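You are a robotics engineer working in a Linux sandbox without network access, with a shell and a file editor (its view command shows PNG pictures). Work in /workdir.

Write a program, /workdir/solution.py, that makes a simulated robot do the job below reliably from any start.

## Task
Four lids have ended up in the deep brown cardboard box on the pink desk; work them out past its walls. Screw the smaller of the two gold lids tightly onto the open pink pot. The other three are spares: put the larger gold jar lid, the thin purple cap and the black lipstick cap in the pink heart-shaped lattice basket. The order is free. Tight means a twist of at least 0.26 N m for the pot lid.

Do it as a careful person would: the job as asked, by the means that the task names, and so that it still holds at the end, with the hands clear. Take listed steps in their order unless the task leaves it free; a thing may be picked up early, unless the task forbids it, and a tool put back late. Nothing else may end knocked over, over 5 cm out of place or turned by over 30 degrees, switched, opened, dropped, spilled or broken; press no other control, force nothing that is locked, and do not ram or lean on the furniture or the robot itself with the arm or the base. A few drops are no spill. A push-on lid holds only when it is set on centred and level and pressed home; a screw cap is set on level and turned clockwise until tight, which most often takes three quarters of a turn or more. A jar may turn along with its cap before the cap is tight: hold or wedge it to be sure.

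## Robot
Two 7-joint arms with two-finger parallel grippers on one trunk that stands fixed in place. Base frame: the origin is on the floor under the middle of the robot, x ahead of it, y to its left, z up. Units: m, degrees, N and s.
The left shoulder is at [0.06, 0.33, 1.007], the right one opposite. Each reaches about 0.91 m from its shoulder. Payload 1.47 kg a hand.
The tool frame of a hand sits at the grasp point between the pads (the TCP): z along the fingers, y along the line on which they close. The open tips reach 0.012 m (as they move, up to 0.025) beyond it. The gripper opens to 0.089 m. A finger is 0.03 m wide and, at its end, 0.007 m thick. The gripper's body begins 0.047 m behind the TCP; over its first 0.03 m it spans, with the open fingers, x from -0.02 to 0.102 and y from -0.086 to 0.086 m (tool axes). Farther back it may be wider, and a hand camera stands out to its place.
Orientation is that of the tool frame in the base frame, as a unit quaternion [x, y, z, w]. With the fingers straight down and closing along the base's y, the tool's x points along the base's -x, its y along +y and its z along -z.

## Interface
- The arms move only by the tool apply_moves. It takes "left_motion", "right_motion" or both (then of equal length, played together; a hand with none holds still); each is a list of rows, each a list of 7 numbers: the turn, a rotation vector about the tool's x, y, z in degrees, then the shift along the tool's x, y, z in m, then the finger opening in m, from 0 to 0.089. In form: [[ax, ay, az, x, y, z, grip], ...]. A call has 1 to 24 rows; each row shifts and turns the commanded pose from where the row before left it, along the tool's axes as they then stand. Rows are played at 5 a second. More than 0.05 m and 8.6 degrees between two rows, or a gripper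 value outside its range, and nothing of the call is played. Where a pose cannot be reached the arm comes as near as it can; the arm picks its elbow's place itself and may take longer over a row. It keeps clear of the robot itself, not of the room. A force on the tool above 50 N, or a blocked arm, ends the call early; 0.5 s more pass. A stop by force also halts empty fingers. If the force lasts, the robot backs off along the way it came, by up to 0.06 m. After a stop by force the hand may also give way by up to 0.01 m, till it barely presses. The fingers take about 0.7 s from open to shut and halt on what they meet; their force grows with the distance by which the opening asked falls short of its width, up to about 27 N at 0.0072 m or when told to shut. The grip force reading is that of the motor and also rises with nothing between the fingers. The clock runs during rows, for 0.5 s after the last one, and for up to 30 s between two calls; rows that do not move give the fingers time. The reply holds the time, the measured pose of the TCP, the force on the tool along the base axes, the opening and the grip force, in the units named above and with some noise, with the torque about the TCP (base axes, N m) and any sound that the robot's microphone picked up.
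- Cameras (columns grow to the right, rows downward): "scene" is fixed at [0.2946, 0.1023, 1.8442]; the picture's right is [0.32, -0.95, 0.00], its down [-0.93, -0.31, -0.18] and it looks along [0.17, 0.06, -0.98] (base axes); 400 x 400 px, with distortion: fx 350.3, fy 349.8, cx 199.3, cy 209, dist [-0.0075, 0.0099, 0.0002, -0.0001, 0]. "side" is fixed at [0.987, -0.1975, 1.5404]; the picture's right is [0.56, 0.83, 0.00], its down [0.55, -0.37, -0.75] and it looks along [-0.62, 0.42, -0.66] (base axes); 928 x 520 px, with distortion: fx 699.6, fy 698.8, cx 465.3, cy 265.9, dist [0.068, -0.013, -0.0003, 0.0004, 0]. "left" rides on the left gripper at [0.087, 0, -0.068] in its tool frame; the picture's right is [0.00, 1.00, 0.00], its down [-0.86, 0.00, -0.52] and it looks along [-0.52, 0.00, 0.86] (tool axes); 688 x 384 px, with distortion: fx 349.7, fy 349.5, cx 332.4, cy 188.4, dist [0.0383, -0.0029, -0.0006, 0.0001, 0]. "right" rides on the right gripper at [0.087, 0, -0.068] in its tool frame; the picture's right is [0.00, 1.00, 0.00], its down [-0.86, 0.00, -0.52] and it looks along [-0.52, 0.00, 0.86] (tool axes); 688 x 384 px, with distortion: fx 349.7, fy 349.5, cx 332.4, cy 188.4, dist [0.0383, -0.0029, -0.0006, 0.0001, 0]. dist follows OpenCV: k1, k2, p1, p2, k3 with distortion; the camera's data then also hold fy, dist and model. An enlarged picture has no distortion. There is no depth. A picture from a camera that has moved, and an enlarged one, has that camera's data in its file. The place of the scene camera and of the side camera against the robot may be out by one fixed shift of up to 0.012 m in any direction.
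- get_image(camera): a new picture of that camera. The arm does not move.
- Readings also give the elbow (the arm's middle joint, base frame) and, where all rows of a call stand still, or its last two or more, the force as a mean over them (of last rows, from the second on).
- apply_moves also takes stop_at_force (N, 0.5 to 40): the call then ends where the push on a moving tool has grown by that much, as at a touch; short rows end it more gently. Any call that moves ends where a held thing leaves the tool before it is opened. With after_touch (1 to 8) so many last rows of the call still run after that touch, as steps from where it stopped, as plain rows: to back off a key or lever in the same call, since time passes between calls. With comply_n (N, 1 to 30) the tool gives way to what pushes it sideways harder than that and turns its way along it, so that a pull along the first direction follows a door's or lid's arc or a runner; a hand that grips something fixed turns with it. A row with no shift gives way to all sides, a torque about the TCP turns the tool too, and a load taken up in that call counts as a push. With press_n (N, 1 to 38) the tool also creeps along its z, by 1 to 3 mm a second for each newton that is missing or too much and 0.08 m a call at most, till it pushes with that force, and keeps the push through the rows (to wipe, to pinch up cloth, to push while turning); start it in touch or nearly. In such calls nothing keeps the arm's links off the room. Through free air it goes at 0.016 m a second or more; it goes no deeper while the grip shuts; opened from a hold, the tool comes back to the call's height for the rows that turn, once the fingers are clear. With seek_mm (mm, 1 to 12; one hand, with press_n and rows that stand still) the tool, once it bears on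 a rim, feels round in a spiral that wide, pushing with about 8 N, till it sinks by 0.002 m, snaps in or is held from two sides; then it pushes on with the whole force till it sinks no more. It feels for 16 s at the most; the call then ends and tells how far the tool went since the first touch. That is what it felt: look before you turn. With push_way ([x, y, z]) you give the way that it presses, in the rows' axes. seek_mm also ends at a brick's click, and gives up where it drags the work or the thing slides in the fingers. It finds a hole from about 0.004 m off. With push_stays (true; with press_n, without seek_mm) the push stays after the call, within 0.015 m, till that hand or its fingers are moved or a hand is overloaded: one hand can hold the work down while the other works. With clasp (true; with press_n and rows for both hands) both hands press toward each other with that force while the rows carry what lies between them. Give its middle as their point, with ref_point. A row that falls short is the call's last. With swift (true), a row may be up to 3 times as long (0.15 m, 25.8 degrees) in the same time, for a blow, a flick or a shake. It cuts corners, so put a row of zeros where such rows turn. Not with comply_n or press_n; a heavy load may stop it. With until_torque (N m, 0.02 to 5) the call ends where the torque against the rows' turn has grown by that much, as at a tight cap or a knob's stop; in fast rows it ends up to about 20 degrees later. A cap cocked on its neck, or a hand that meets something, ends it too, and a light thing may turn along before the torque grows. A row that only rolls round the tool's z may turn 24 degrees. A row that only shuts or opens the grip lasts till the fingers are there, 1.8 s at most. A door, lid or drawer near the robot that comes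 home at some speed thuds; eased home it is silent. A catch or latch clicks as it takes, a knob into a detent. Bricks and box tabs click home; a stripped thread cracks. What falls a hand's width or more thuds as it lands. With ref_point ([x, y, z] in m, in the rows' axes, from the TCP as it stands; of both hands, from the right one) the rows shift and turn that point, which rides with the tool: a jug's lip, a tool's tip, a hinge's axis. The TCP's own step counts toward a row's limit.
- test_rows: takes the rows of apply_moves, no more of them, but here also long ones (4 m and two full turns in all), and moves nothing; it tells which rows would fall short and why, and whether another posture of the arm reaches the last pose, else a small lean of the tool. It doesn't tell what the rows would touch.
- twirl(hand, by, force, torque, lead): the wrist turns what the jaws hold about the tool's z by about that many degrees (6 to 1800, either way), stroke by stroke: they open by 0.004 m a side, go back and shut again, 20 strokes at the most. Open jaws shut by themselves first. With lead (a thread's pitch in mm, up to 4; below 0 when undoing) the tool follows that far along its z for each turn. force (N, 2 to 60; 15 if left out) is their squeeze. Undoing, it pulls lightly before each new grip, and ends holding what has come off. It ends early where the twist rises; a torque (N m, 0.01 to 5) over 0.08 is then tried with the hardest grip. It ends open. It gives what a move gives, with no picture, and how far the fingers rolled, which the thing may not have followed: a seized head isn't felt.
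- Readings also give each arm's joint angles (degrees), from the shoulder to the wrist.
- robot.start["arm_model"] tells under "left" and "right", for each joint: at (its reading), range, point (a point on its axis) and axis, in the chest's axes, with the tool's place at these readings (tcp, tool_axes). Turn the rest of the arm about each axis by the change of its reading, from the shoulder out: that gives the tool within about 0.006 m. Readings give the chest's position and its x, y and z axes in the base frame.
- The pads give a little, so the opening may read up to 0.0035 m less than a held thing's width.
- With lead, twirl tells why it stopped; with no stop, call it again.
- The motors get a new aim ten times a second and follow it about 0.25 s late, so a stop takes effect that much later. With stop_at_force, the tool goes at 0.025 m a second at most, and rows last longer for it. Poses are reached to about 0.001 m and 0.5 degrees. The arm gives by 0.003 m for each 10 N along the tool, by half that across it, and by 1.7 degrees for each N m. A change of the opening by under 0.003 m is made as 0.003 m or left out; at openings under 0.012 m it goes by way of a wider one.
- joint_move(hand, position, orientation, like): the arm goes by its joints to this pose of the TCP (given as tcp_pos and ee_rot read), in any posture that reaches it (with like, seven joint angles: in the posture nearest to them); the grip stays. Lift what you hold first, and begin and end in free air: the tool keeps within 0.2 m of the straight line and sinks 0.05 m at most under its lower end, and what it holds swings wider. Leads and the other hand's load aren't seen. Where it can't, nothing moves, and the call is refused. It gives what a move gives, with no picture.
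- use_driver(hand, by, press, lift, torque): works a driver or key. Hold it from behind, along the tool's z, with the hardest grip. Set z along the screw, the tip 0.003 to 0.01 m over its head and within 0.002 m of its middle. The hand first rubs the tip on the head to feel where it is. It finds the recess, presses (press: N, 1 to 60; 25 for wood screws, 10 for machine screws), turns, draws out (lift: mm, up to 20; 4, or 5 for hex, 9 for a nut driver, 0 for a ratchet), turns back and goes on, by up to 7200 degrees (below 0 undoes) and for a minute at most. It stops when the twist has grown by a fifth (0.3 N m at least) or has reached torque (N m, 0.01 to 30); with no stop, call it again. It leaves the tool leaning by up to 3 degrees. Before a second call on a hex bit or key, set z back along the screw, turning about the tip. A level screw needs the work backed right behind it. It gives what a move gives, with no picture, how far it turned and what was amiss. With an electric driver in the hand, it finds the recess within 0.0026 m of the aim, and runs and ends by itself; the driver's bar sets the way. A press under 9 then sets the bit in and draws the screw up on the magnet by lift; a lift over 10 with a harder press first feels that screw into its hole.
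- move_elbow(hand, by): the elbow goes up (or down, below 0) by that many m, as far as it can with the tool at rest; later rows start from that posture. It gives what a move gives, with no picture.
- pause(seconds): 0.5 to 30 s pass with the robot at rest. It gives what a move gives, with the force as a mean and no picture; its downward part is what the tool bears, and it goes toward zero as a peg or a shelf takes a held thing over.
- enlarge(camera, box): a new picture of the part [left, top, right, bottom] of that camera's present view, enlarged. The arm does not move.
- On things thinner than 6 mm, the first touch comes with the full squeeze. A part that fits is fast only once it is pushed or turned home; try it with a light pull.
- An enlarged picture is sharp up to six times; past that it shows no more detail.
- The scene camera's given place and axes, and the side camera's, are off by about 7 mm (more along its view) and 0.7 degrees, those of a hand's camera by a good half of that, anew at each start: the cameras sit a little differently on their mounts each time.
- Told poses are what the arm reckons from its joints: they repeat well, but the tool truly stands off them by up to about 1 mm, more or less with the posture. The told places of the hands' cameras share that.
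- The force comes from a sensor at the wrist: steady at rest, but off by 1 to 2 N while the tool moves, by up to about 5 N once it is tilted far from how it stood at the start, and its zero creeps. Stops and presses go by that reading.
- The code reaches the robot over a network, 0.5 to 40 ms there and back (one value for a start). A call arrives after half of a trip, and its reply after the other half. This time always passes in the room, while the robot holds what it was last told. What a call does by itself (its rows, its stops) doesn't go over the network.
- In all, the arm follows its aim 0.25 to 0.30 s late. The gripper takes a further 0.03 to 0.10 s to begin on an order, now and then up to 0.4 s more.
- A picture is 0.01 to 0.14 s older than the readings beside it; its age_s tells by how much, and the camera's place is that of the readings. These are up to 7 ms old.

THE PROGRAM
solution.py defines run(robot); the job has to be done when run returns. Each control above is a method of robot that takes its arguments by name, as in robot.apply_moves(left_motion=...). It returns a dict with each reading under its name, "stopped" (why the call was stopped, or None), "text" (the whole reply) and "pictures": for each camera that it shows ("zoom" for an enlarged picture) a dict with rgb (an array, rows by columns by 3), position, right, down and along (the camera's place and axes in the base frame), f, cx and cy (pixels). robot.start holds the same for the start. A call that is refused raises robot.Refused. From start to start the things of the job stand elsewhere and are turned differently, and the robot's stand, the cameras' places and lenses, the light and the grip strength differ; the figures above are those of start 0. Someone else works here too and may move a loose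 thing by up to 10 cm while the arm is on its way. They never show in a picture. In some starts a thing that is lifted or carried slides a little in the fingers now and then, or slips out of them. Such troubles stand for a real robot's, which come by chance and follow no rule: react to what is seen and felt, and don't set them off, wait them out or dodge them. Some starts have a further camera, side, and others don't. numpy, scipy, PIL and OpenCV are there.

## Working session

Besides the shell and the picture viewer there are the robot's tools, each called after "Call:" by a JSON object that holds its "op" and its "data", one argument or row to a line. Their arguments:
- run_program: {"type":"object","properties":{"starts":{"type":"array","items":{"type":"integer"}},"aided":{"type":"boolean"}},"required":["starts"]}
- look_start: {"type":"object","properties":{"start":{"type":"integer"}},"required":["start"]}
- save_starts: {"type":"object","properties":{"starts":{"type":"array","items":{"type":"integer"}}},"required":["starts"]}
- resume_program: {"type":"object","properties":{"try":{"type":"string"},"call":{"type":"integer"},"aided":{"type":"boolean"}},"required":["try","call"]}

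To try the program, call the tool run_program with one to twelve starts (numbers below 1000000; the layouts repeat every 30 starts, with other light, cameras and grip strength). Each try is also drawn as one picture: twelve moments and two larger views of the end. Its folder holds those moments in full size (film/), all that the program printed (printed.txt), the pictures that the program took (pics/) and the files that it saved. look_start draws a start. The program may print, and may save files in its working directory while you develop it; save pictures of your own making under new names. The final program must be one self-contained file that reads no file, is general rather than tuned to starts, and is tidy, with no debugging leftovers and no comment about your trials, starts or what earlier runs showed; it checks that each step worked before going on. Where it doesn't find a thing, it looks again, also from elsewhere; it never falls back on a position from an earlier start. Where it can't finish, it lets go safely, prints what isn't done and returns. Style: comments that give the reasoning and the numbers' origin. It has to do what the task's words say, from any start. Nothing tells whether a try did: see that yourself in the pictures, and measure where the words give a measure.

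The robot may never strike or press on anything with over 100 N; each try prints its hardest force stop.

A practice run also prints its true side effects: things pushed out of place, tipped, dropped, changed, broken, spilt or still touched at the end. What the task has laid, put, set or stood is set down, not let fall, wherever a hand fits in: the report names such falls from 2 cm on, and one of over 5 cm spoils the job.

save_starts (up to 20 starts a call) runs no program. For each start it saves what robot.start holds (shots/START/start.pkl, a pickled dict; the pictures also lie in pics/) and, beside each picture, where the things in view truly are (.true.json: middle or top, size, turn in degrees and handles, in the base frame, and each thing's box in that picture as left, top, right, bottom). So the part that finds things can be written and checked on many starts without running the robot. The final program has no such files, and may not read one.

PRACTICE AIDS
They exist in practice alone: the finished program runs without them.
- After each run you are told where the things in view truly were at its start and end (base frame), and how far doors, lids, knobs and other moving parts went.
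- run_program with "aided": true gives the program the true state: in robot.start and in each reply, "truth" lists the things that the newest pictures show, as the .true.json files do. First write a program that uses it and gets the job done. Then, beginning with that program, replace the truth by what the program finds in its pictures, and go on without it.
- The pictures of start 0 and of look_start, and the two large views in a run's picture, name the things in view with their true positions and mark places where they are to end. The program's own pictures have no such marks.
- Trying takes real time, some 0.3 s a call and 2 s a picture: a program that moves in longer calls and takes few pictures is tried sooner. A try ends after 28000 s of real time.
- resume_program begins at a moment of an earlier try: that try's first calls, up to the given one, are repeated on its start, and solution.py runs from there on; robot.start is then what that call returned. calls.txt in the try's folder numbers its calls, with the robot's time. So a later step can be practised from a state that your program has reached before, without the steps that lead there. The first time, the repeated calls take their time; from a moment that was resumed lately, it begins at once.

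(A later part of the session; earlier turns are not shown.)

```bash
cd /workdir; ls; ls dev dev/src; wc -l dev/src/*.py; cat dev/src/00_head.py dev/src/10_geometry.py
```

```text
dev
pics
runs
shots
solution.py
start0
dev:
E.pkl
E2.pkl
build.py
collect_tail.py
data.py
debug_tail.py
ed.py
geo.py
lg.py
lib0.py
m.png
m_left.png
m_right.png
m_scene.png
m_side.png
mk.py
mont.py
pm.py
src
summ.py
t1.py
t_basket.py
t_basket2.py
t_black.py
t_black2.py
t_black3.py
t_box.py
t_cal.py
t_fine.py
t_flow.py
t_lying.py
t_map.py
t_plan.py
t_see.py
t_std.py
t_things.py
tw.py
vis.py
x.py

dev/src:
00_head.py
10_geometry.py
15_shapes.py
20_picture.py
25_find.py
30_plan.py
40_arm.py
50_desk.py
60_job.py
   14 dev/src/00_head.py
   68 dev/src/10_geometry.py
  166 dev/src/15_shapes.py
  167 dev/src/20_picture.py
  177 dev/src/25_find.py
  276 dev/src/30_plan.py
  201 dev/src/40_arm.py
  238 dev/src/50_desk.py
  386 dev/src/60_job.py
 1693 total
"""Take four lids out of a cardboard box: one is screwed onto its pot, three go into a basket."""

import contextlib
import copy
import functools
import itertools
from dataclasses import dataclass

import cv2
import numpy as np
from scipy import ndimage
from scipy.optimize import least_squares
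from scipy.spatial.distance import cdist
from scipy.spatial.transform import Rotation
# ---------------------------------------------------------------------------- geometry

X, Y, Z = np.eye(3)
FINGERS_DOWN = np.diag([-1.0, 1.0, -1.0])


def turn(axis, degrees):
    """The rotation about an axis; like most functions here it also works on whole arrays of values."""
    return Rotation.from_rotvec(np.asarray(degrees, float)[..., None] * axis, degrees=True).as_matrix()


def rotate(rot, v):
    return (rot @ v[..., None])[..., 0]


def unit(v):
    return v / np.linalg.norm(v, axis=-1, keepdims=True)


def bearing(v):
    return np.degrees(np.arctan2(v[..., 1], v[..., 0]))


def heading(degrees):
    return turn(Z, degrees)[..., 0]


def wrap(degrees):
    return (degrees + 180.0) % 360.0 - 180.0


def at_height(point, z):
    return np.array([point[0], point[1], z])


def apart(a, b):
    """Level distance between two points."""
    return np.hypot(a[..., 0] - b[..., 0], a[..., 1] - b[..., 1])


def hand_rotation(yaw, lean=0.0, roll=0.0):
    """At yaw 0 the hand's camera is on the robot's side; a lean above 0 raises the camera's side."""
    return turn(Z, yaw) @ FINGERS_DOWN @ turn(Y, lean) @ turn(X, roll)


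def angle_between(rot_a, rot_b):
    return np.degrees(np.arccos(np.clip(((rot_a * rot_b).sum((-2, -1)) - 1) / 2, -1, 1)))


def swing_between(rot_a, rot_b):
    """The shortest turn that brings one tool z onto the other, as a rotation vector."""
    axis = np.cross(rot_a[:, 2], rot_b[:, 2])
    return unit(axis + 1e-12) * np.arctan2(np.linalg.norm(axis), rot_a[:, 2] @ rot_b[:, 2])


def spin_between(rot_a, rot_b):
    """The turn round the tool's z that is left over after that swing, in degrees."""
    return bearing(rot_a.T @ Rotation.from_rotvec(-swing_between(rot_a, rot_b)).apply(rot_b[:, 0]))


def line(a, b, step):
    a, b = np.asarray(a, float), np.asarray(b, float)
    return np.linspace(a, b, int(np.linalg.norm(b - a) / step) + 2)


def level_grid(middle, reach, step):
    offsets = np.arange(-round(reach / step), round(reach / step) + 1) * step
    return middle + np.stack(np.meshgrid(offsets, offsets, [0.0]), -1).reshape(-1, 3)
```

```bash
cd /workdir; cat dev/src/15_shapes.py dev/src/20_picture.py
```

```text
# ---------------------------------------------------------------------------- the things and the hand


def outside(a, b):
    """Signed distance from a corner, given the signed distances from its two faces."""
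    return np.hypot(np.maximum(a, 0), np.maximum(b, 0)) + np.minimum(np.maximum(a, b), 0)


class Thing:
    """Something of known shape. `centre` and `axes` (z along it) say where it was last seen, if at all.
    Each kind has gap(points): the distance of each point from it, below zero inside it."""

    centre = axes = None

    def local(self, points):
        return (points - self.centre) @ self.axes


class Cylinder(Thing):
    """A lid, a cap or the pot. `corners` trace the outline by which it is found in a picture."""

    def __init__(self, name, colour, width, length, coloured_width=None):
        self.name, self.colour, self.width, self.radius, self.length = name, colour, width, width / 2, length
        self.corners = (coloured_width or width) / 2 * heading(np.arange(0, 360, 15))
        self.flat = length < self.radius
        self.upturned = None  # whether a lid lies hollow side up, once that has been felt

    @property
    def lying(self):
        return abs(self.axes[2, 2]) < 0.5

    @property
    def low(self):
        return self.flat or self.lying

    @property
    def top(self):
        return self.centre[2] + (self.surface() @ self.axes[2]).max()

    def surface(self):
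        """Points on both rims and half way between them, in its own axes."""
        rim = self.radius * unit(self.corners)
        return np.vstack([rim + share * self.length * Z for share in (-0.5, 0, 0.5)])

    def gap(self, points):
        local = self.local(points)
        return outside(np.hypot(local[..., 0], local[..., 1]) - self.radius, np.abs(local[..., 2]) - self.length / 2)


class Container(Thing):
    FLOOR = 0.004

    def inset(self, points):
        """How far each point lies inside the walls, seen from above."""
        return -outside(*np.moveaxis(np.abs(self.local(points)[..., :2]) - self.INNER, -1, 0))


class Box(Container):
    """The cardboard box: 0.18 x 0.24 x 0.09 m outside, of 4 mm card; `centre` is half way up."""

    name, colour, length = "box", "brown", 0.09
    INNER, WALL = np.array([0.086, 0.116]), 0.004
    corners = np.array([[1, 1, 0], [-1, 1, 0], [-1, -1, 0], [1, -1, 0]]) * [0.09, 0.12, 0]

    @property
    def top(self):
        return self.centre[2] + self.length / 2

    def rim(self):
        ends = self.centre + (np.sign(self.corners) * [*self.INNER, 0] + self.length / 2 * Z) @ self.axes.T
        return np.vstack([line(a, b, 0.02) for a, b in zip(ends, np.roll(ends, 1, axis=0))])

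    def gap(self, points):
        return outside(np.abs(self.inset(points) + self.WALL / 2) - self.WALL / 2, points[..., 2] - self.top)


class Basket(Container):
    """The lattice basket, long along its own y; `centre` is the middle of its foot. Its end walls are
    low, and its long walls rise from their height in half an ellipse with a solid rim."""

    name = "basket"
    INNER, WALL = np.array([0.042, 0.0725]), 0.007
    OUTER = np.array([0.049, 0.077])
    END_HEIGHT = 0.075
    ARCH_RISE = 0.056

    @property
    def top(self):
        return self.centre[2] + self.END_HEIGHT + self.ARCH_RISE

    def gap(self, points):
        x, y, z = np.moveaxis(self.local(points), -1, 0)
        x, y, rise = np.abs(x), np.abs(y), np.maximum(z - self.END_HEIGHT, 0)
        past_arch = (np.hypot(y / self.OUTER[1], rise / self.ARCH_RISE) - 1) * self.ARCH_RISE
        long_walls = outside(np.maximum(self.INNER[0] - x, x - self.OUTER[0]), past_arch)
        end_walls = outside(np.maximum(self.INNER[1] - y, y - self.OUTER[1]),
                            np.maximum(x - self.OUTER[0], z - self.END_HEIGHT))
        return np.minimum(long_walls, end_walls)

    def edges(self):
        """Points on the edges of its rims and of its floor, and the way each edge runs there."""
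        angle = np.radians(np.linspace(15, 165, 21))
        arch = np.c_[0 * angle, self.OUTER[1] * np.cos(angle), self.END_HEIGHT + self.ARCH_RISE * np.sin(angle)]
        curves = []
        for x, y in (self.INNER, self.OUTER, -self.INNER, -self.OUTER):
            curves += [arch + [x, 0, 0], line([-0.036, y, self.END_HEIGHT], [0.036, y, self.END_HEIGHT], 0.008)]
        for x, y in (self.INNER + 0.001, -self.INNER - 0.001):
            curves += [line([x, -0.06, self.FLOOR], [x, 0.06, self.FLOOR], 0.008),
                       line([-0.036, y, self.FLOOR], [0.036, y, self.FLOOR], 0.008)]
        return np.vstack(curves), unit(np.vstack([np.gradient(curve, axis=0) for curve in curves]))

    def lattice(self):
        """Points spread over its four walls."""
        return np.array([[x, y, z] for x in (-0.045, 0.045) for y in (-0.05, -0.017, 0.017, 0.05) for z in (0.02, 0.06, 0.1)]
                        + [[x, y, z] for x in (-0.02, 0.02) for y in (-0.075, 0.075) for z in (0.02, 0.055)])


class Walls:
    """A container as an obstacle to work at a place: all that lies beyond its walls from there counts as solid."""

    def __init__(self, container, place):
        self.container, self.top, self.inside = container, container.top, container.inset(place) > 0

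    def gap(self, points):
        inset = self.container.inset(points)
        return outside(inset if self.inside else -inset - self.container.WALL, points[..., 2] - self.top)


FULL_OPENING = 0.089


def linkage(opening):
    """The fingers ride on 55 mm links hinged 35 mm beside the tool's axis, 91 mm behind the TCP.
    Gives the links' angle and the tool z of the fingertips, which reach further as they shut."""
    angle = np.arccos((opening / 2 - 0.009) / 0.055)
    return angle, 0.055 * np.sin(angle) - 0.030


def slab(outline, half, across):
    """Points on an outline of (sideways, z) corners, drawn out by +-half along tool axis `across`."""
    edge = np.vstack([line(a, b, 0.006)[:-1] for a, b in zip(outline, outline[1:] + outline[:1])])
    return np.vstack([np.insert(edge, across, offset, axis=1) for offset in line(-half, half, 0.009)])


@functools.cache
def finger_shape(opening):
    """The finger on the tool's +y side with its link, as measured in the hand's own pictures."""
    angle, tip = linkage(opening)
    pad = opening / 2
    joint = (0.041 + 0.055 * np.cos(angle), tip - 0.058)
    knuckle = (0.035 + 0.056 * np.cos(angle - 0.445), 0.056 * np.sin(angle - 0.445) - 0.091)
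    finger = [(pad, tip), (pad + 0.007, tip), (pad + 0.007, tip - 0.009), (pad + 0.0135, tip - 0.009),
              (pad + 0.016, tip - 0.045), joint, (pad, tip - 0.045)]
    return np.vstack([slab(finger, 0.016, 0), slab([joint, knuckle, (0.04, -0.094)], 0.007, 0)])


@functools.cache
def hand_shape(opening):
    """Points on the whole hand in tool axes: fingers, body, camera, its stalk and the plug opposite."""
    finger = finger_shape(opening)
    body = [(-0.023, -0.047), (0.023, -0.047), (0.0375, -0.15), (-0.0375, -0.15)]
    camera = [(0.080, -0.078), (0.104, -0.064), (0.115, -0.085), (0.092, -0.098)]
    stalk = [(0.035, -0.115), (0.085, -0.086)]
    plug = [(-0.03, -0.081), (-0.059, -0.081), (-0.059, -0.118)]
    return np.vstack([finger, finger * [1, -1, 1], slab(body, 0.052, 1), slab(camera, 0.013, 1),
                      slab(stalk, 0.005, 1), slab(plug, 0.02, 1)])
# ---------------------------------------------------------------------------- pictures

DESK_PINK = (0.52, 0.10)  # log(red/green) and log(blue/green) of the desk in neutral light


class Picture:
    """A camera picture that maps between pixels and the base frame."""

    def __init__(self, data, cast=None):
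        self.rgb = np.ascontiguousarray(data["rgb"], np.uint8)
        self.cast = colour_cast(self.rgb) if cast is None else cast
        self.focal = np.array([data["f"], data.get("fy", data["f"])])
        self.middle = np.array([data["cx"], data["cy"]])
        self.lens = np.array(data.get("dist", np.zeros(5)), float)
        self.told = (np.array(data["position"], float),
                     Rotation.from_matrix(np.array([data["right"], data["down"], data["along"]]).T).as_matrix())
        self.place, self.axes = self.told
        self.hidden = np.zeros(self.rgb.shape[:2], np.uint8)
        self.maps = {}

    def correct(self, error):
        """Apply a mounting error: a shift (m) and a turn (rad), both in the camera's own axes."""
        place, axes = self.told
        self.place, self.axes = place + axes @ error[:3], axes @ Rotation.from_rotvec(error[3:]).as_matrix()
        return self

    def covered_by(self, points):
        """The pixels that a convex body covers."""
        hull = cv2.convexHull(self.pixels(points).round().astype(np.int32))
        return cv2.fillConvexPoly(np.zeros(self.hidden.shape, np.uint8), hull, 1)

    def hide(self, points):
        """Leave out what a finger or a load covers, and 7 pixels round it."""
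        ahead = points[(points - self.place) @ self.axes[:, 2] > 0.03]
        self.hidden |= cv2.dilate(self.covered_by(ahead), disc(15))

    def split(self, rim):
        """Two copies: one that shows only what is seen through an opening, one that shows only the rest."""
        through, rest, opening = copy.copy(self), copy.copy(self), self.covered_by(rim)
        through.hidden, through.maps = self.hidden | (1 - opening), {}
        rest.hidden, rest.maps = self.hidden | opening, {}
        return through, rest

    def pixels(self, points):
        local = (points - self.place) @ self.axes
        # Far outside the picture the lens formula folds back, so such points are held at its border.
        x, y = np.moveaxis(np.clip(local[..., :2] / np.maximum(local[..., 2:], 1e-3), -1.5, 1.5), -1, 0)
        k1, k2, p1, p2, k3 = self.lens
        r2 = x * x + y * y
        radial = 1 + r2 * (k1 + r2 * (k2 + r2 * k3))
        return np.stack([x * radial + 2 * p1 * x * y + p2 * (r2 + 2 * x * x),
                         y * radial + 2 * p2 * x * y + p1 * (r2 + 2 * y * y)], -1) * self.focal + self.middle

    def own_rays(self, pixels):
        matrix = np.array([[self.focal[0], 0, self.middle[0]], [0, self.focal[1], self.middle[1]], [0, 0, 1]])
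        flat = cv2.undistortPoints(np.asarray(pixels, float).reshape(-1, 1, 2), matrix, self.lens)[:, 0]
        return unit(np.c_[flat, np.ones(len(flat))])

    def on_level(self, pixels, z):
        rays = self.own_rays(pixels) @ self.axes.T
        return self.place + rays * ((z - self.place[2]) / rays[:, 2:])

    def size_of(self, length, point):
        return length * self.focal[0] / max((point - self.place) @ self.axes[:, 2], 0.05)

    def sample(self, kind, pixels):
        """The map of this kind at these pixels; NaN where the picture shows nothing."""
        if kind not in self.maps:
            self.maps[kind] = np.where(self.hidden, np.nan, colour_map(self.rgb, self.cast, kind)).astype(np.float32)
        return ndimage.map_coordinates(self.maps[kind], [pixels[..., 1], pixels[..., 0]], order=1, cval=np.nan)


def disc(size):
    return cv2.getStructuringElement(cv2.MORPH_ELLIPSE, (size, size))


def log_colours(rgb, blur=0.8, offset=6.0):
    """The logarithms of red/green, of blue/green and of green. The two ratios hardly change in a shadow;
    the blur and the offset keep the grain of dark pixels down."""
    red, green, blue = np.moveaxis(np.log(cv2.GaussianBlur(rgb.astype(np.float32), (0, 0), blur) + offset), -1, 0)
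    return red - green, blue - green, green


def colour_cast(rgb):
    """What the light and the camera add to the two ratios, judged by the desk's pink."""
    reddish, bluish, _ = log_colours(rgb)
    desk = (reddish > 0.3) & (reddish + bluish > 0.3) & (rgb[..., 0] > 70) & (rgb.max(-1) < 240)
    return np.median([reddish[desk], bluish[desk]], axis=1) - DESK_PINK if desk.mean() > 0.02 else np.zeros(2)


def colour_map(rgb, cast, kind):
    """How unlike the named colour each pixel is; the numbers are each paint's ratios in neutral light."""
    dark = kind in ("black", "hueless")
    reddish, bluish, green = log_colours(rgb, 1.2, 1.5) if dark else log_colours(rgb)
    reddish, bluish = reddish - cast[0], bluish - cast[1]
    if dark:
        hue = np.hypot(np.maximum(np.abs(reddish - 0.2) - 0.15, 0), bluish - 0.03)
        shade = cv2.morphologyEx(green, cv2.MORPH_OPEN, disc(9))  # without the narrow highlight along a glossy cap
        if kind == "black":
            return np.minimum(hue, 0.6) + np.maximum(shade - np.log(10), 0) / 2
        return cv2.dilate(hue + np.maximum(shade - np.log(70), 0) / 2, disc(5))  # without the seams between two colours
    if kind == "gold":  # a highlight washes the yellow out, but no card is that bright
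        glare = np.clip((cv2.GaussianBlur(rgb, (0, 0), 0.8).min(-1) - 235.0) / 15, 0, 1)
        return bluish + 1.0 - 1.2 * np.clip(green - np.log(170), 0, np.maximum(-bluish, 0) * 2) - 0.5 * glare
    if kind == "brown":
        return np.hypot(reddish - 0.22, np.maximum(bluish + 0.4, 0))
    if kind == "purple":  # both ratios grow on its shaded side
        return np.hypot(np.maximum(np.abs(reddish - 0.45 * bluish) - 0.1, 0), np.minimum(bluish - 0.5, 0))
    if kind == "white":
        return np.hypot(np.hypot(reddish - 0.03, bluish + 0.08), 0.5 * np.minimum(green - np.log(130), 0))
    if kind == "desk":  # glare fades its pink toward white; no shadow on it is as dark as its image in black gloss
        least = 0.35 * np.clip((np.log(200) - green) / 0.5, 0, 1)
        off_hue = np.hypot(np.minimum(reddish - least, 0), np.maximum(np.abs(bluish - reddish / 5) - 0.08, 0))
        return off_hue + np.maximum(np.log(30) - green, 0)
    if kind == "pink":
        return np.hypot(np.minimum(reddish - 0.3, 0), np.minimum(bluish + 0.08, 0))
    return np.exp(green) if kind == "green" else green


def shared_features(pictures, middle):
    """Match features between each two pictures. All are first redrawn as the level through `middle`
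    would look from straight above, so that one feature has the same look and nearly the same place in all."""
    step = 0.001
    plan = level_grid(middle, 0.36, step).reshape(-1, 721, 3)
    sift = cv2.SIFT_create(contrastThreshold=0.015)
    features = []
    for picture in pictures:
        view = picture.sample("green", picture.pixels(plan))
        clear = cv2.erode(np.isfinite(view).astype(np.uint8), np.ones((13, 13)))
        keys = sift.detect(np.nan_to_num(view).clip(0, 255).astype(np.uint8), clear)
        keys = [cv2.KeyPoint(*pt, size, 0, 0, octave) for pt, size, octave in {(k.pt, k.size, k.octave) for k in keys}]
        keys, looks = sift.compute(np.nan_to_num(view).clip(0, 255).astype(np.uint8), keys)
        if len(keys) > 10:
            # OpenCV's SIFT reports its points a quarter of a pixel too far right and down.
            places = plan[0, 0] + np.array([[k.pt[0] - 0.25, k.pt[1] - 0.25, 0] for k in keys]) * step
            features.append((picture, places, picture.own_rays(picture.pixels(places)), looks))
    pairs = []
    for (a, places_a, rays_a, looks_a), (b, places_b, rays_b, looks_b) in itertools.combinations(features, 2):
        unlike = cdist(looks_a, looks_b) + 1000 * (cdist(places_a, places_b) > 0.08)
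        best, second = np.sort(unlike, axis=1)[:, :2].T
        good = (best < 0.8 * second) & (best < 280)
        pairs.append((a, b, rays_a[good], rays_b[unlike.argmin(1)[good]]))
    return pairs


def mounting_error(pictures, middle):
    """How a hand camera truly sits on its mount, from the rule that the rays to one feature must meet."""
    pairs = shared_features([picture.correct(np.zeros(6)) for picture in pictures], middle)
    # The unknowns count in units of their told spread: first the mount's, then each arm pose's.
    spread = np.repeat([[0.003, 0.005]] + [[0.0004, 0.0007]] * len(pictures), 3, axis=1)

    def misses(unknowns):
        errors = unknowns.reshape(-1, 6) * spread
        for picture, own in zip(pictures, errors[1:]):
            picture.correct(errors[0] + own)
        found = [np.zeros(0)]
        for a, b, rays_a, rays_b in pairs:
            base = unit(b.place - a.place)
            across_a, across_b = np.cross(base, rays_a @ a.axes.T), np.cross(base, rays_b @ b.axes.T)
            found.append(a.focal[0] * np.cross(across_a, across_b) @ base / np.sqrt((across_a**2 + across_b**2).sum(1)))
        return np.concatenate(found)

    unknowns = np.zeros(spread.size)
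    for scale in (8.0, 4.0, 2.0, 1.0, 0.7, 0.5, 0.5):  # pixels; false matches lose their weight step by step
        weight = 1 / (1 + (misses(unknowns) / scale) ** 2) / min(scale, 1.0)
        unknowns = least_squares(lambda u: np.r_[weight * misses(u), u], unknowns, method="lm").x
    return unknowns[:6] * spread[0]
```

```bash
cd /workdir; cat dev/src/25_find.py
```

```text
# ---------------------------------------------------------------------------- finding things
# A pose is a row of five numbers: x, y, z of the middle, then the yaw and the tilt of the axis in degrees.


def pose_axes(poses):
    return Rotation.from_euler("ZY", poses[..., 3:5], degrees=True).as_matrix()


def put(thing, pose):
    thing.centre, thing.axes = pose[:3].copy(), pose_axes(pose)


def outline_score(pictures, solid, poses, width, sharp=False, end_only=False):
    """For each pose, how much more the solid's colour shows just inside its outline than just outside:
    the mean round the outline and over the pictures, from -1 to 1. `width` is how far it looks, in m."""
    axes = pose_axes(poses)
    corners = solid.corners
    following = np.roll(corners, -1, axis=0)
    outward = unit(np.cross(following - corners, Z))
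    shares = (np.arange(48 // len(corners)) + 0.5)[:, None, None, None] / (48 // len(corners))
    total = 0.0
    for picture in pictures:
        eye = np.einsum("nj,njk->nk", picture.place - poses[:, :3], axes)
        # A side that faces the camera adds its far edge to the outline, any other side its near edge.
        facing = eye @ outward.T > (corners * outward).sum(1)
        way = np.where(eye[:, 2:] > 0, 1.0, -1.0)
        levels = np.repeat(np.where(facing & (not end_only), -way, way) * solid.length / 2, 2, axis=1)
        ring = np.stack([corners, following], 1).reshape(-1, 3) + levels[..., None] * Z
        start = picture.pixels(poses[:, None, :3] + np.einsum("njk,nmk->nmj", axes, ring))
        run = np.roll(start, -1, axis=1) - start
        length = np.linalg.norm(run, axis=-1)
        out = run[..., ::-1] * [-1, 1] * (way / np.maximum(length, 1e-9))[..., None]
        spots = start + shares * run
        wide = out * max(1.5, picture.size_of(max(width, 0.0025), poses[:, :3].mean(0)))
        contrast = np.tanh((picture.sample(solid.colour, spots + wide) - picture.sample(solid.colour, spots - wide)) / 0.35)
        if sharp:
            contrast = contrast + np.sqrt(np.abs(picture.sample("green", spots + out) - picture.sample("green", spots - out)) / 40 + 0.05)
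        shown = np.maximum((np.isfinite(contrast).mean(0) * length).sum(1), 0.7 * length.sum(1) + 1e-9)
        total += (np.nan_to_num(contrast).mean(0) * length).sum(1) / shown
    return total / len(pictures)


def climb(score, pose, steps, finest=0.0002):
    """Improve a pose by trying its neighbours, in ever smaller steps. Gives the pose and its score."""
    steps = np.array(steps, float)
    around = np.array(list(itertools.product(*[(0, -1, 1) if step else (0,) for step in steps])))
    while True:
        for _ in range(8):
            scores = score(pose + around * steps, steps[:3].max())
            pose = pose + around[scores.argmax()] * steps
            if scores.argmax() == 0:
                break
        if steps[:3].max() <= finest:
            return pose, scores.max()
        steps /= 2


def search(score, poses, steps, finest=0.0002, tries=3):
    """Score all the poses, and refine the best few that lie well apart."""
    if not len(poses):
        return []
    scores = np.concatenate([score(poses[k:k + 1000], max(steps[:3])) for k in range(0, len(poses), 1000)])
    found = []
    while len(found) < tries and np.isfinite(scores.max()):
        pose = poses[scores.argmax()]
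        found.append(climb(score, pose, steps, finest))
        scores[np.linalg.norm(poses[:, :3] - pose[:3], axis=1) < 3 * max(steps[:3])] = -np.inf
    return found


def coloured(pictures, kind, points, limit):
    """Which of the points show this colour in at least half of the pictures that show them at all."""
    unlike = np.array([picture.sample(kind, picture.pixels(points)) for picture in pictures])
    return (unlike < limit).sum(0) >= np.maximum(np.isfinite(unlike).sum(0) / 2, 1)


def turned(points, yaws, tilt=0.0):
    return np.vstack([np.c_[points, np.tile([yaw, tilt], (len(points), 1))] for yaw in yaws])


def thing_score(pictures, thing, poses, width, sharp=False):
    """A glossy side mirrors the floor, so the top's outline counts too; the pot is told by its balm alone."""
    lying = poses[0, 4] > 60
    ends = [True] if thing.colour == "white" else [False] if thing.colour == "purple" or lying else [False, True]
    score = np.mean([outline_score(pictures, thing, poses, width, sharp, end_only) for end_only in ends], axis=0)
    if thing.colour != "black" or sharp:
        return score
    # A shadow can be as dark as the black cap, but it keeps the hue of what it falls on.
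    shares = np.linspace(-0.3, 0.3, 5) if lying else np.array([0.5])
    spine = poses[:, None, :3] + shares[:, None] * thing.length * pose_axes(poses)[:, None, :, 2]
    hues = np.array([picture.sample("hueless", picture.pixels(spine)) for picture in pictures])
    return score * np.nan_to_num(np.clip((0.5 - hues) / 0.2, 0, 1)).mean((0, 2))


def best_of(found):
    return max(found, key=lambda hit: hit[1], default=(None, 0.0))


def spot_cylinder(pictures, thing, places):
    """The best pose of a thing that stands or lies on one of these places, and its score."""
    score = functools.partial(thing_score, pictures, thing)
    kind, limit = {"gold": ("gold", 0.6), "black": ("hueless", 0.5)}.get(thing.colour, (thing.colour, 0.25))
    standing = places[coloured(pictures, kind, places + thing.length * Z, limit)]
    found = search(score, turned(standing + thing.length / 2 * Z, [0]), [0.003, 0.003, 0, 0, 0])
    if thing.length > 3 * thing.radius:
        lying = places[coloured(pictures, kind, places + thing.radius * Z, limit)]
        found += search(score, turned(lying + thing.radius * Z, range(0, 180, 15), 90), [0.003, 0.003, 0, 6, 0])
    pose, best = best_of(found)
    return (sharpen(pictures, thing, pose) if found else None), best


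def spot_again(pictures, thing):
    """The best pose of a thing right by its last one, and its score."""
    along = thing.axes[:, 2]
    last = np.r_[thing.centre, bearing(along), 90 * thing.lying]
    pose, score = climb(functools.partial(thing_score, pictures, thing), last, [0.002, 0.002, 0, 4 * thing.lying, 0])
    return sharpen(pictures, thing, pose), score * (apart(pose, last) < 0.006)


def sharpen(pictures, thing, pose):
    """Colour is blurred in these cameras, so the last millimetres go by the edges of brightness too."""
    near = turned(level_grid(pose[:3], 0.003, 0.001), [pose[3]], pose[4])
    return search(functools.partial(thing_score, pictures, thing, sharp=True), near, [0.0005, 0.0005, 0, 0, 0], tries=1)[0][0]


def spot_box(pictures, box, middles, steps, finest):
    """The best pose of the box with its centre near one of these points, and its score."""
    middles = middles[coloured(pictures, "brown", middles, 0.2)]
    # It stands on the pink desk, so much of a ring round it is pink.
    ring = 0.2 * heading(np.arange(0, 360, 30)) - box.length / 2 * Z
    middles = middles[coloured(pictures, "pink", middles[:, None] + ring, 0.1).mean(1) > 0.3]
    return best_of(search(functools.partial(outline_score, pictures, box), turned(middles, range(0, 180, 15)), steps, finest))


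def edge_score(pictures, basket, poses, width):
    """For each pose, how much more the brightness changes across the basket's edges than along them.
    Its pink is the desk's, so it is told by its long clean edges among the short ones of the lattice."""
    points, ways = basket.edges()
    axes = pose_axes(poses)
    total = 0.0
    for picture in pictures:
        spots, ahead = (picture.pixels(poses[:, None, :3] + np.einsum("njk,mk->nmj", axes, p))
                        for p in (points, points + 0.001 * ways))
        along = unit(ahead - spots + 1e-9) * max(1.2, picture.size_of(width, poses[:, :3].mean(0)))
        change = [np.tanh(np.abs(picture.sample("light", spots + way) - picture.sample("light", spots - way)) / 0.3)
                  for way in (along[..., ::-1] * [-1, 1], along)]
        contrast = change[0] - change[1]
        total += np.nansum(contrast, axis=1) / np.maximum(np.isfinite(contrast).sum(1), 0.7 * len(points))
    return total / len(pictures)


def spot_basket(pictures, basket, middle, reach):
    """The best pose near `middle`, and its score: first by pink lattice all over its walls, then by its edges.
    Its last pose is tried as well."""
    textures = []
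    for picture in pictures:
        blur = picture.size_of(0.004, middle)
        light = colour_map(picture.rgb, picture.cast, "light")
        busy = np.minimum(np.abs(light - cv2.GaussianBlur(light, (0, 0), blur)) / 0.1, 1)
        pink = colour_map(cv2.GaussianBlur(picture.rgb, (0, 0), blur), picture.cast, "pink") < 0.1
        textures.append(np.where(picture.hidden, np.nan, cv2.GaussianBlur(busy * pink, (0, 0), 1.5 * blur)))

    def texture(points):
        values = np.array([ndimage.map_coordinates(t, np.moveaxis(p.pixels(points)[..., ::-1], -1, 0), order=0, cval=np.nan)
                           for p, t in zip(pictures, textures)])
        return np.nansum(values, axis=0) / (np.isfinite(values).sum(0) + 0.5)

    def lattice_score(poses, _width):
        return texture(poses[:, None, :3] + np.einsum("njk,mk->nmj", pose_axes(poses), basket.lattice())).mean(1)

    places = level_grid(middle, reach, 0.015)
    places = places[texture(places + 0.05 * Z) > 0.05]
    score, steps = functools.partial(edge_score, pictures, basket), [0.002, 0.002, 0, 2, 0]
    found = [] if basket.axes is None else [climb(score, np.r_[basket.centre, bearing(basket.axes[:, 0]), 0], steps)]
    for pose, _ in search(lattice_score, turned(places, range(0, 180, 20)), [0.016, 0.016, 0, 10, 0], 0.004, tries=5):
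        found += search(score, turned(level_grid(pose[:3], 0.018, 0.003), pose[3] + np.arange(-15, 16, 5)), steps)
    return best_of(found)
```

```bash
cd /workdir; cat dev/src/30_plan.py
```

```text
# ---------------------------------------------------------------------------- planning
# The hand comes down and goes up vertically and all obstacles stand on the desk, so a plan only
# needs checking at its lowest pose. Each merit counts in metres of room round the hand.

AMPLE = 0.012       # more room than this is no better: the pictures place things to about 2 mm
PAD_HALF = 0.016    # half a finger's width
FLOOR_GAP = 0.003   # left under the shut fingertips
LID_TILT = 32.0     # at this slant the jar lid is 7 mm narrower than the basket, and hangs down to its floor
SLACK = 0.06        # the furthest that a thing is moved to make room round it
SLIDE_SHARE = 0.72  # a lid under the fingertips goes this much of their way
MAX_ROLL = 0.02     # a stroke: should the cap jam, the box is not dragged far
POT_TILT = 28.0     # lets the holding hand reach the pot from the side and still stay above the desk
LIFT = 0.03         # from here up, the fingers on the pot lid can turn beside the box's wall
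TWIST_RANGE = 40.0  # a snug lid is tight within about 20 degrees


@dataclass
class Plan:
    pos: np.ndarray
    rot: np.ndarray
    room: float = AMPLE
    way: object = None  # how the step goes on from there
    width: float = 0.0  # of what comes between the pads


def best_choice(merit, *ranges):
    """The values within their ranges that have the most merit: the best of a crowd breed the next crowd."""
    low, high = np.array(ranges, float).T
    random = np.random.default_rng(0)
    choices = random.uniform(low, high, (1500, len(low)))
    for spread in (0.15, 0.1, 0.07, 0.05, 0.03, 0.02, 0.01):
        best = choices[np.argsort(-merit(*choices.T))[:20]]
        young = np.repeat(best, 10, axis=0) + random.normal(0, spread, (200, len(low))) * (high - low)
        choices = np.vstack([best, np.clip(young, low, high)])
    return choices[merit(*choices.T).argmax()]


def room(pos, rot, shape, obstacles):
    """For each tool pose, the smallest gap between the shape's points and the obstacles."""
    points = pos[..., None, :] + shape @ np.swapaxes(rot, -1, -2)
    gaps = np.full(points.shape[:-1], AMPLE)
    for obstacle in obstacles:
        low = points[..., 2] < obstacle.top + AMPLE
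        gaps[low] = np.minimum(gaps[low], obstacle.gap(points[low]))
    return gaps.min(-1)


def worth(gap, needed=0.003):
    """Room that is needed counts five times."""
    return gap - 4 * np.maximum(needed - gap, 0)


def opening_for(width):
    """Little play round a lid, which lies near walls; more round a cap, which a brush would topple."""
    return min(width + (0.024 if width < 0.03 else 0.013), FULL_OPENING)


def release_opening(width):
    return min(width + 0.007, FULL_OPENING)


def pad_point(rot, opening, across, beside=0.0):
    """From the TCP to a point on the fingertips' end."""
    return rotate(rot, linkage(opening)[1] * Z + np.multiply.outer(across, X) + np.multiply.outer(beside, Y))


def low_side(rot, axis):
    """-1 to 1: which way along this tool axis is downhill, if it slopes by 5 degrees or more."""
    return np.clip(-rot[..., 2, axis] / np.sin(np.radians(5)), -1, 1)


def in_line(cap, yaw, by_ends):
    """Of the two yaws at which the fingers shut across a lying cap, or on its ends, the one that `yaw` picks."""
    return bearing(cap.axes[:, 2]) + 180 * np.round(yaw / 180) + 90 * by_ends


def grasp_pose(thing, width, yaw, lean, aside):
    """The fingers shut level. On a cap they may be set `aside`, to keep off a wall."""
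    if thing.lying:
        yaw = in_line(thing, yaw, width == thing.length)
    rot, middle = hand_rotation(yaw, lean), thing.centre + np.multiply.outer(aside, np.ones(3)) * heading(yaw)
    if not thing.low:  # by its top 15 mm, which keeps the hand high at the basket
        return middle + (thing.length / 2 - 0.008) * Z - rot @ ((linkage(width)[1] - 0.007) * Z), rot
    # The pads' lowest corners go almost to the floor, and 3 mm past the line on which they meet the thing.
    pos = middle - pad_point(rot, width, (PAD_HALF - 0.0035) * low_side(rot, 0))
    pos[..., 2] = 2 * thing.centre[2] - thing.top + FLOOR_GAP - pad_point(rot, width, PAD_HALF * low_side(rot, 0))[..., 2]
    return pos, rot


def cover(cap, width, pos, rot):
    """How far the pads reach over a lying cap's axis, or over the upper half of its ends."""
    if width == cap.length:
        spots = cap.centre + cap.radius / 2 * Z
    else:
        spots = cap.centre + np.outer([-0.3, -0.15, 0, 0.15, 0.3], cap.length * cap.axes[:, 2])
    x, _, z = np.moveaxis((spots - pos[:, None]) @ rot, -1, 0)
    return np.minimum(PAD_HALF - np.abs(x), linkage(width)[1] - z).max(-1)


def sliding_cost(thing, way, obstacles):
    """What speaks against sliding a thing: the distance, and what it would brush or run into."""
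    gap = np.min([room(thing.centre + share * way, thing.axes, thing.surface(), obstacles) for share in (0.4, 0.7, 1)], axis=0)
    return 0.02 * np.linalg.norm(way, axis=1) + np.maximum(0.008 - gap, 0) + 5 * np.maximum(-0.002 - gap, 0)


def plan_grasp(arm, thing, obstacles, leans, slack=0.0):
    """`leans` holds the least, the best and the most lean with which the thing can be put down again.
    With `slack` the plan's way tells where to move it first: a lid slides any way, a lying cap only rolls."""
    def shift(x, y):
        return np.multiply.outer(x, np.cross(Z, thing.axes[:, 2])) if thing.lying else np.stack([x, y, 0 * x], -1)

    def gap(width, pos, rot):
        return room(pos, rot, hand_shape(opening_for(width)), obstacles)

    def merit(width, x, y, yaw, lean, aside):
        pos, rot = grasp_pose(thing, width, yaw, lean, aside)
        way = shift(x, y)
        cost = 0.0003 * np.abs(lean - leans[1]) + (0.05 if thing.lying else 0.5) * np.abs(aside) + arm.strain(pos + way, rot)
        if thing.lying:  # across it the hand stays narrower, and goes deeper into the basket
            cost += 10 * np.maximum(0.004 - cover(thing, width, pos, rot), 0) + 0.05 * width
        if slack:
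            cost += sliding_cost(thing, way, obstacles)
        return worth(gap(width, pos + way, rot)) - cost

    furthest = 0.0 if thing.flat else 0.03 if thing.lying else 0.01
    ranges = (-slack, slack), (-slack, slack), (-90, 270), leans[::2], (-furthest, furthest)
    choices = [(width, best_choice(functools.partial(merit, width), *ranges))
               for width in [thing.width] + [thing.length] * bool(thing.lying)]
    width, (x, y, *angles) = max(choices, key=lambda choice: merit(choice[0], *choice[1][:, None])[0])
    pos, rot = grasp_pose(thing, width, *angles)
    return Plan(pos + shift(x, y), rot, gap(width, pos + shift(x, y), rot), shift(x, y), width)


def stroke_room(pos, rot, way, obstacles):
    return np.min([room(pos + share * way, rot, hand_shape(0.0), obstacles) for share in (0, 0.5, 1)], axis=0)


def plan_slide(arm, lid, way, obstacles):
    """How to set the shut fingertips' lowest corner on a lid so that they stay on it, and clear of the rest, all the way."""
    way = way / SLIDE_SHARE

    def pose(x, y, yaw, lean):
        rot = hand_rotation(yaw, lean)
        return at_height(lid.centre, lid.top) + np.stack([x, y, 0 * x], -1) - pad_point(rot, 0.0, PAD_HALF * low_side(rot, 0)), rot

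    def merit(x, y, yaw, lean):
        pos, rot = pose(x, y, yaw, lean)
        slip = (1 - SLIDE_SHARE) * way
        off_middle = np.maximum(np.hypot(x, y), np.hypot(x + slip[0], y + slip[1]))
        return (worth(stroke_room(pos, rot, way, obstacles)) - 0.0002 * lean - 0.1 * off_middle
                - np.maximum(off_middle - lid.radius + 0.01, 0) - arm.strain(pos, rot) - arm.strain(pos + way, rot))

    pos, rot = pose(*best_choice(merit, (-0.025, 0.025), (-0.025, 0.025), (-90, 270), (0, 35)))
    return Plan(pos, rot, stroke_room(pos, rot, way, obstacles), way)


def plan_roll(arm, cap, way, obstacles):
    """A lying cap grips the card too well to slide, so it is rolled under the shut fingertips' long edge.
    It goes half of their way, and the stroke ends when it has fallen back to their rear corner."""
    def stroke(along, start, yaw, lean, roll):
        yaw = in_line(cap, yaw, True)
        rot = hand_rotation(yaw, lean, roll)
        edge = rot[..., 0] * np.sign(rot[..., 0] @ way)[..., None]
        contact = cap.centre + np.multiply.outer(along, cap.axes[:, 2]) - cap.radius * hand_rotation(yaw, lean)[..., 2]
        pos = contact - start[..., None] * edge - pad_point(rot, 0.0, 0.0, 0.007 * low_side(rot, 1))
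        rolled = np.minimum(start + PAD_HALF + 0.002, min(np.linalg.norm(way), MAX_ROLL))
        return pos, rot, rolled[..., None] * (unit(way) + edge)

    def merit(along, start, yaw, lean, roll):
        pos, rot, path = stroke(along, start, yaw, lean, roll)
        gap = stroke_room(pos, rot, path, obstacles)
        return (0.2 * gap - 4 * np.maximum(0.003 - gap, 0) + 0.3 * np.linalg.norm(path, axis=1) - 0.1 * np.abs(along)
                - 0.02 * np.abs(start) - 0.0001 * (np.abs(lean) + np.abs(roll)) - arm.strain(pos, rot))

    inner = cap.length / 2 - 0.005
    choice = best_choice(merit, (-inner, inner), (0.003 - PAD_HALF, 0.01), (-90, 270), (-22, 22), (-30, 30))
    pos, rot, path = (part[0] for part in stroke(*choice[:, None]))
    return Plan(pos, rot, stroke_room(pos, rot, path, obstacles), path)


def plan_setting_down(arm, place, obstacles):
    """How to set the held thing down at a place on the desk, leaning as it was taken."""
    hold = arm.hold

    def pose(yaw):
        rot = turn(Z, yaw) @ hold.origin[1]
        pos = place - rot @ hold.offset
        pos[..., 2] = place[2] - (hold.shape() @ hold.origin[1][2]).min()
        return pos, rot

    def gap(pos, rot):
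        return room(pos, rot, hand_shape(release_opening(hold.width)), obstacles)

    pos, rot = pose(*best_choice(lambda yaw: gap(*pose(yaw)) - arm.strain(*pose(yaw)) - 1e-6 * np.abs(yaw), (-180, 180)))
    return Plan(pos, rot, gap(pos, rot))


def plan_stowing(arm, basket, others):
    """How to set the held thing down in the basket: as low as the hand fits in, and a cap upright."""
    hold = arm.hold
    # The camera stays on the robot's side, where it has been looking for anything in the way.
    square = bearing(basket.axes[:, 0])
    square -= 180 * np.round((square - bearing(basket.centre - arm.shoulder)) / 180)
    hand = hand_shape(release_opening(hold.width))

    def pose(x, y, height, yaw, lean, roll):
        rot = hand_rotation(square + yaw, lean, roll)
        pos = basket.centre + np.stack([x, y, 0 * x], -1) @ turn(Z, square).T - rot @ hold.offset
        pos[..., 2] = basket.centre[2] + basket.FLOOR + np.maximum(height, 0) - (rot[..., 2, :] @ hold.shape().T).min(-1)
        return pos, rot

    def gap(pos, rot):
        return room(pos, rot, np.vstack([hand, hold.shape()]), [basket] + others)

    def merit(x, y, height, yaw, lean, roll):
        pos, rot = pose(x, y, height, yaw, lean, roll)
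        if hold.thing.flat:  # toward one end, which leaves the floor at the other for the caps
            fault = 0.3 * np.abs(y - 0.015)
        else:
            upright = np.abs(rot[:, 2] @ hold.axes[:, 2])
            fault = 0.0 if abs(hold.axes[2, 2]) < 0.7 else 0.0001 * np.degrees(np.arccos(np.minimum(upright, 1)))
        return worth(np.minimum(gap(pos, rot), 0.003), 0.001) - 0.1 * np.maximum(height, 0) - fault - arm.strain(pos, rot)

    pos, rot = pose(*best_choice(merit, (-0.03, 0.03), (-0.06, 0.06), (-0.03, 0.04), (-15, 15), (-20, 15), (-14, 14)))
    return Plan(pos, rot, gap(pos, rot))


def plan_stroke(arm, lid, pos, obstacles):
    """The longest clockwise turn of the upright hand at `pos` that its last joint allows and that takes no
    knuckle near the box. Gives the plan for its start and its length in degrees."""
    step = 10
    rots = hand_rotation(bearing(pos - arm.shoulder) - 180 - np.arange(-145, 146, step))
    gaps = room(pos, rots, hand_shape(opening_for(lid.width)), obstacles) - arm.stretch(pos, rots)
    runs, _ = ndimage.label(gaps >= min(0.005, gaps.max() - 0.001))
    free = np.flatnonzero(runs == np.bincount(runs)[1:].argmax() + 1)
    return Plan(pos, rots[free[0]], gaps[free[0]], step * (len(free) - 1))


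def plan_tightening(turner, holder, pot, pos, obstacles):
    """The turner lifts the pot by its lid and leans away; the holder takes its body from the side, camera up.
    Gives the turner's plan on the standing pot; its way holds the plans of both hands in the air."""
    foot = pot.centre - pot.length / 2 * Z
    above_foot = pos[2] - foot[2]
    side = np.sign(holder.shoulder[1] - turner.shoulder[1])
    open_hand, shut_hand = hand_shape(opening_for(pot.width)), hand_shape(pot.width)

    def poses(toward, camera, back):
        tip_over = turn(heading(toward - 90), POT_TILT)
        axis, out = tip_over @ Z, rotate(tip_over, heading(toward))
        base = foot + 0.025 * Z - np.multiply.outer(back, X)  # low, so that a slip does no harm
        # The holder's pads reach from 4 mm under the foot to 9 mm under the lid, and 7 mm past the pot's axis.
        return ((base + above_foot * axis, tip_over @ hand_rotation(toward + camera)),
                (base + 0.012 * axis + 0.010 * out, np.stack([axis, np.cross(axis, out), -out], -1)))

    def gap(toward, camera, back, spin):
        (turn_pos, turn_rot), holding = poses(toward, camera, back)
        return np.min([room(pos, hand_rotation(toward + camera + spin), open_hand, obstacles),
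                       room(pos + LIFT * Z, hand_rotation(toward + camera + spin / 2), shut_hand, obstacles),
                       room(turn_pos, turn_rot, shut_hand, obstacles),
                       room(turn_pos, turn_rot @ turn(Z, TWIST_RANGE), shut_hand, obstacles),
                       room(*holding, open_hand, obstacles)], axis=0)

    def merit(toward, camera, back, spin):
        turning, (hold_pos, hold_rot) = poses(toward, camera, back)
        # Pointing straight away from its shoulder keeps the holder's elbow up, if its wrist stays clear of the shoulder.
        cramp = np.maximum(0.33 - apart(hold_pos - holder.wrist_back * hold_rot[..., 2], holder.shoulder), 0)
        least = gap(toward, camera, back, spin)
        return (least - 5 * np.maximum(0.005 - least, 0) - 0.4 * back - 2 * cramp**2 - 0.00002 * np.abs(spin)
                - 0.0001 * np.abs(wrap(toward - bearing(holder.shoulder - foot)))
                - turner.strain(pos + LIFT * Z, hand_rotation(toward + camera + spin))
                - turner.strain(*turning) - holder.strain(hold_pos, hold_rot))

    # All through the twist the turner's camera points away from the holder's to within 55 degrees.
    choice = best_choice(merit, sorted((85 * side, 135 * side)), (TWIST_RANGE - 55, 55), (0, 0.025), (-70, 70))
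    toward, camera, _, spin = choice
    return Plan(pos, hand_rotation(toward + camera + spin), gap(*choice), [Plan(*pose) for pose in poses(*choice[:3])])
```

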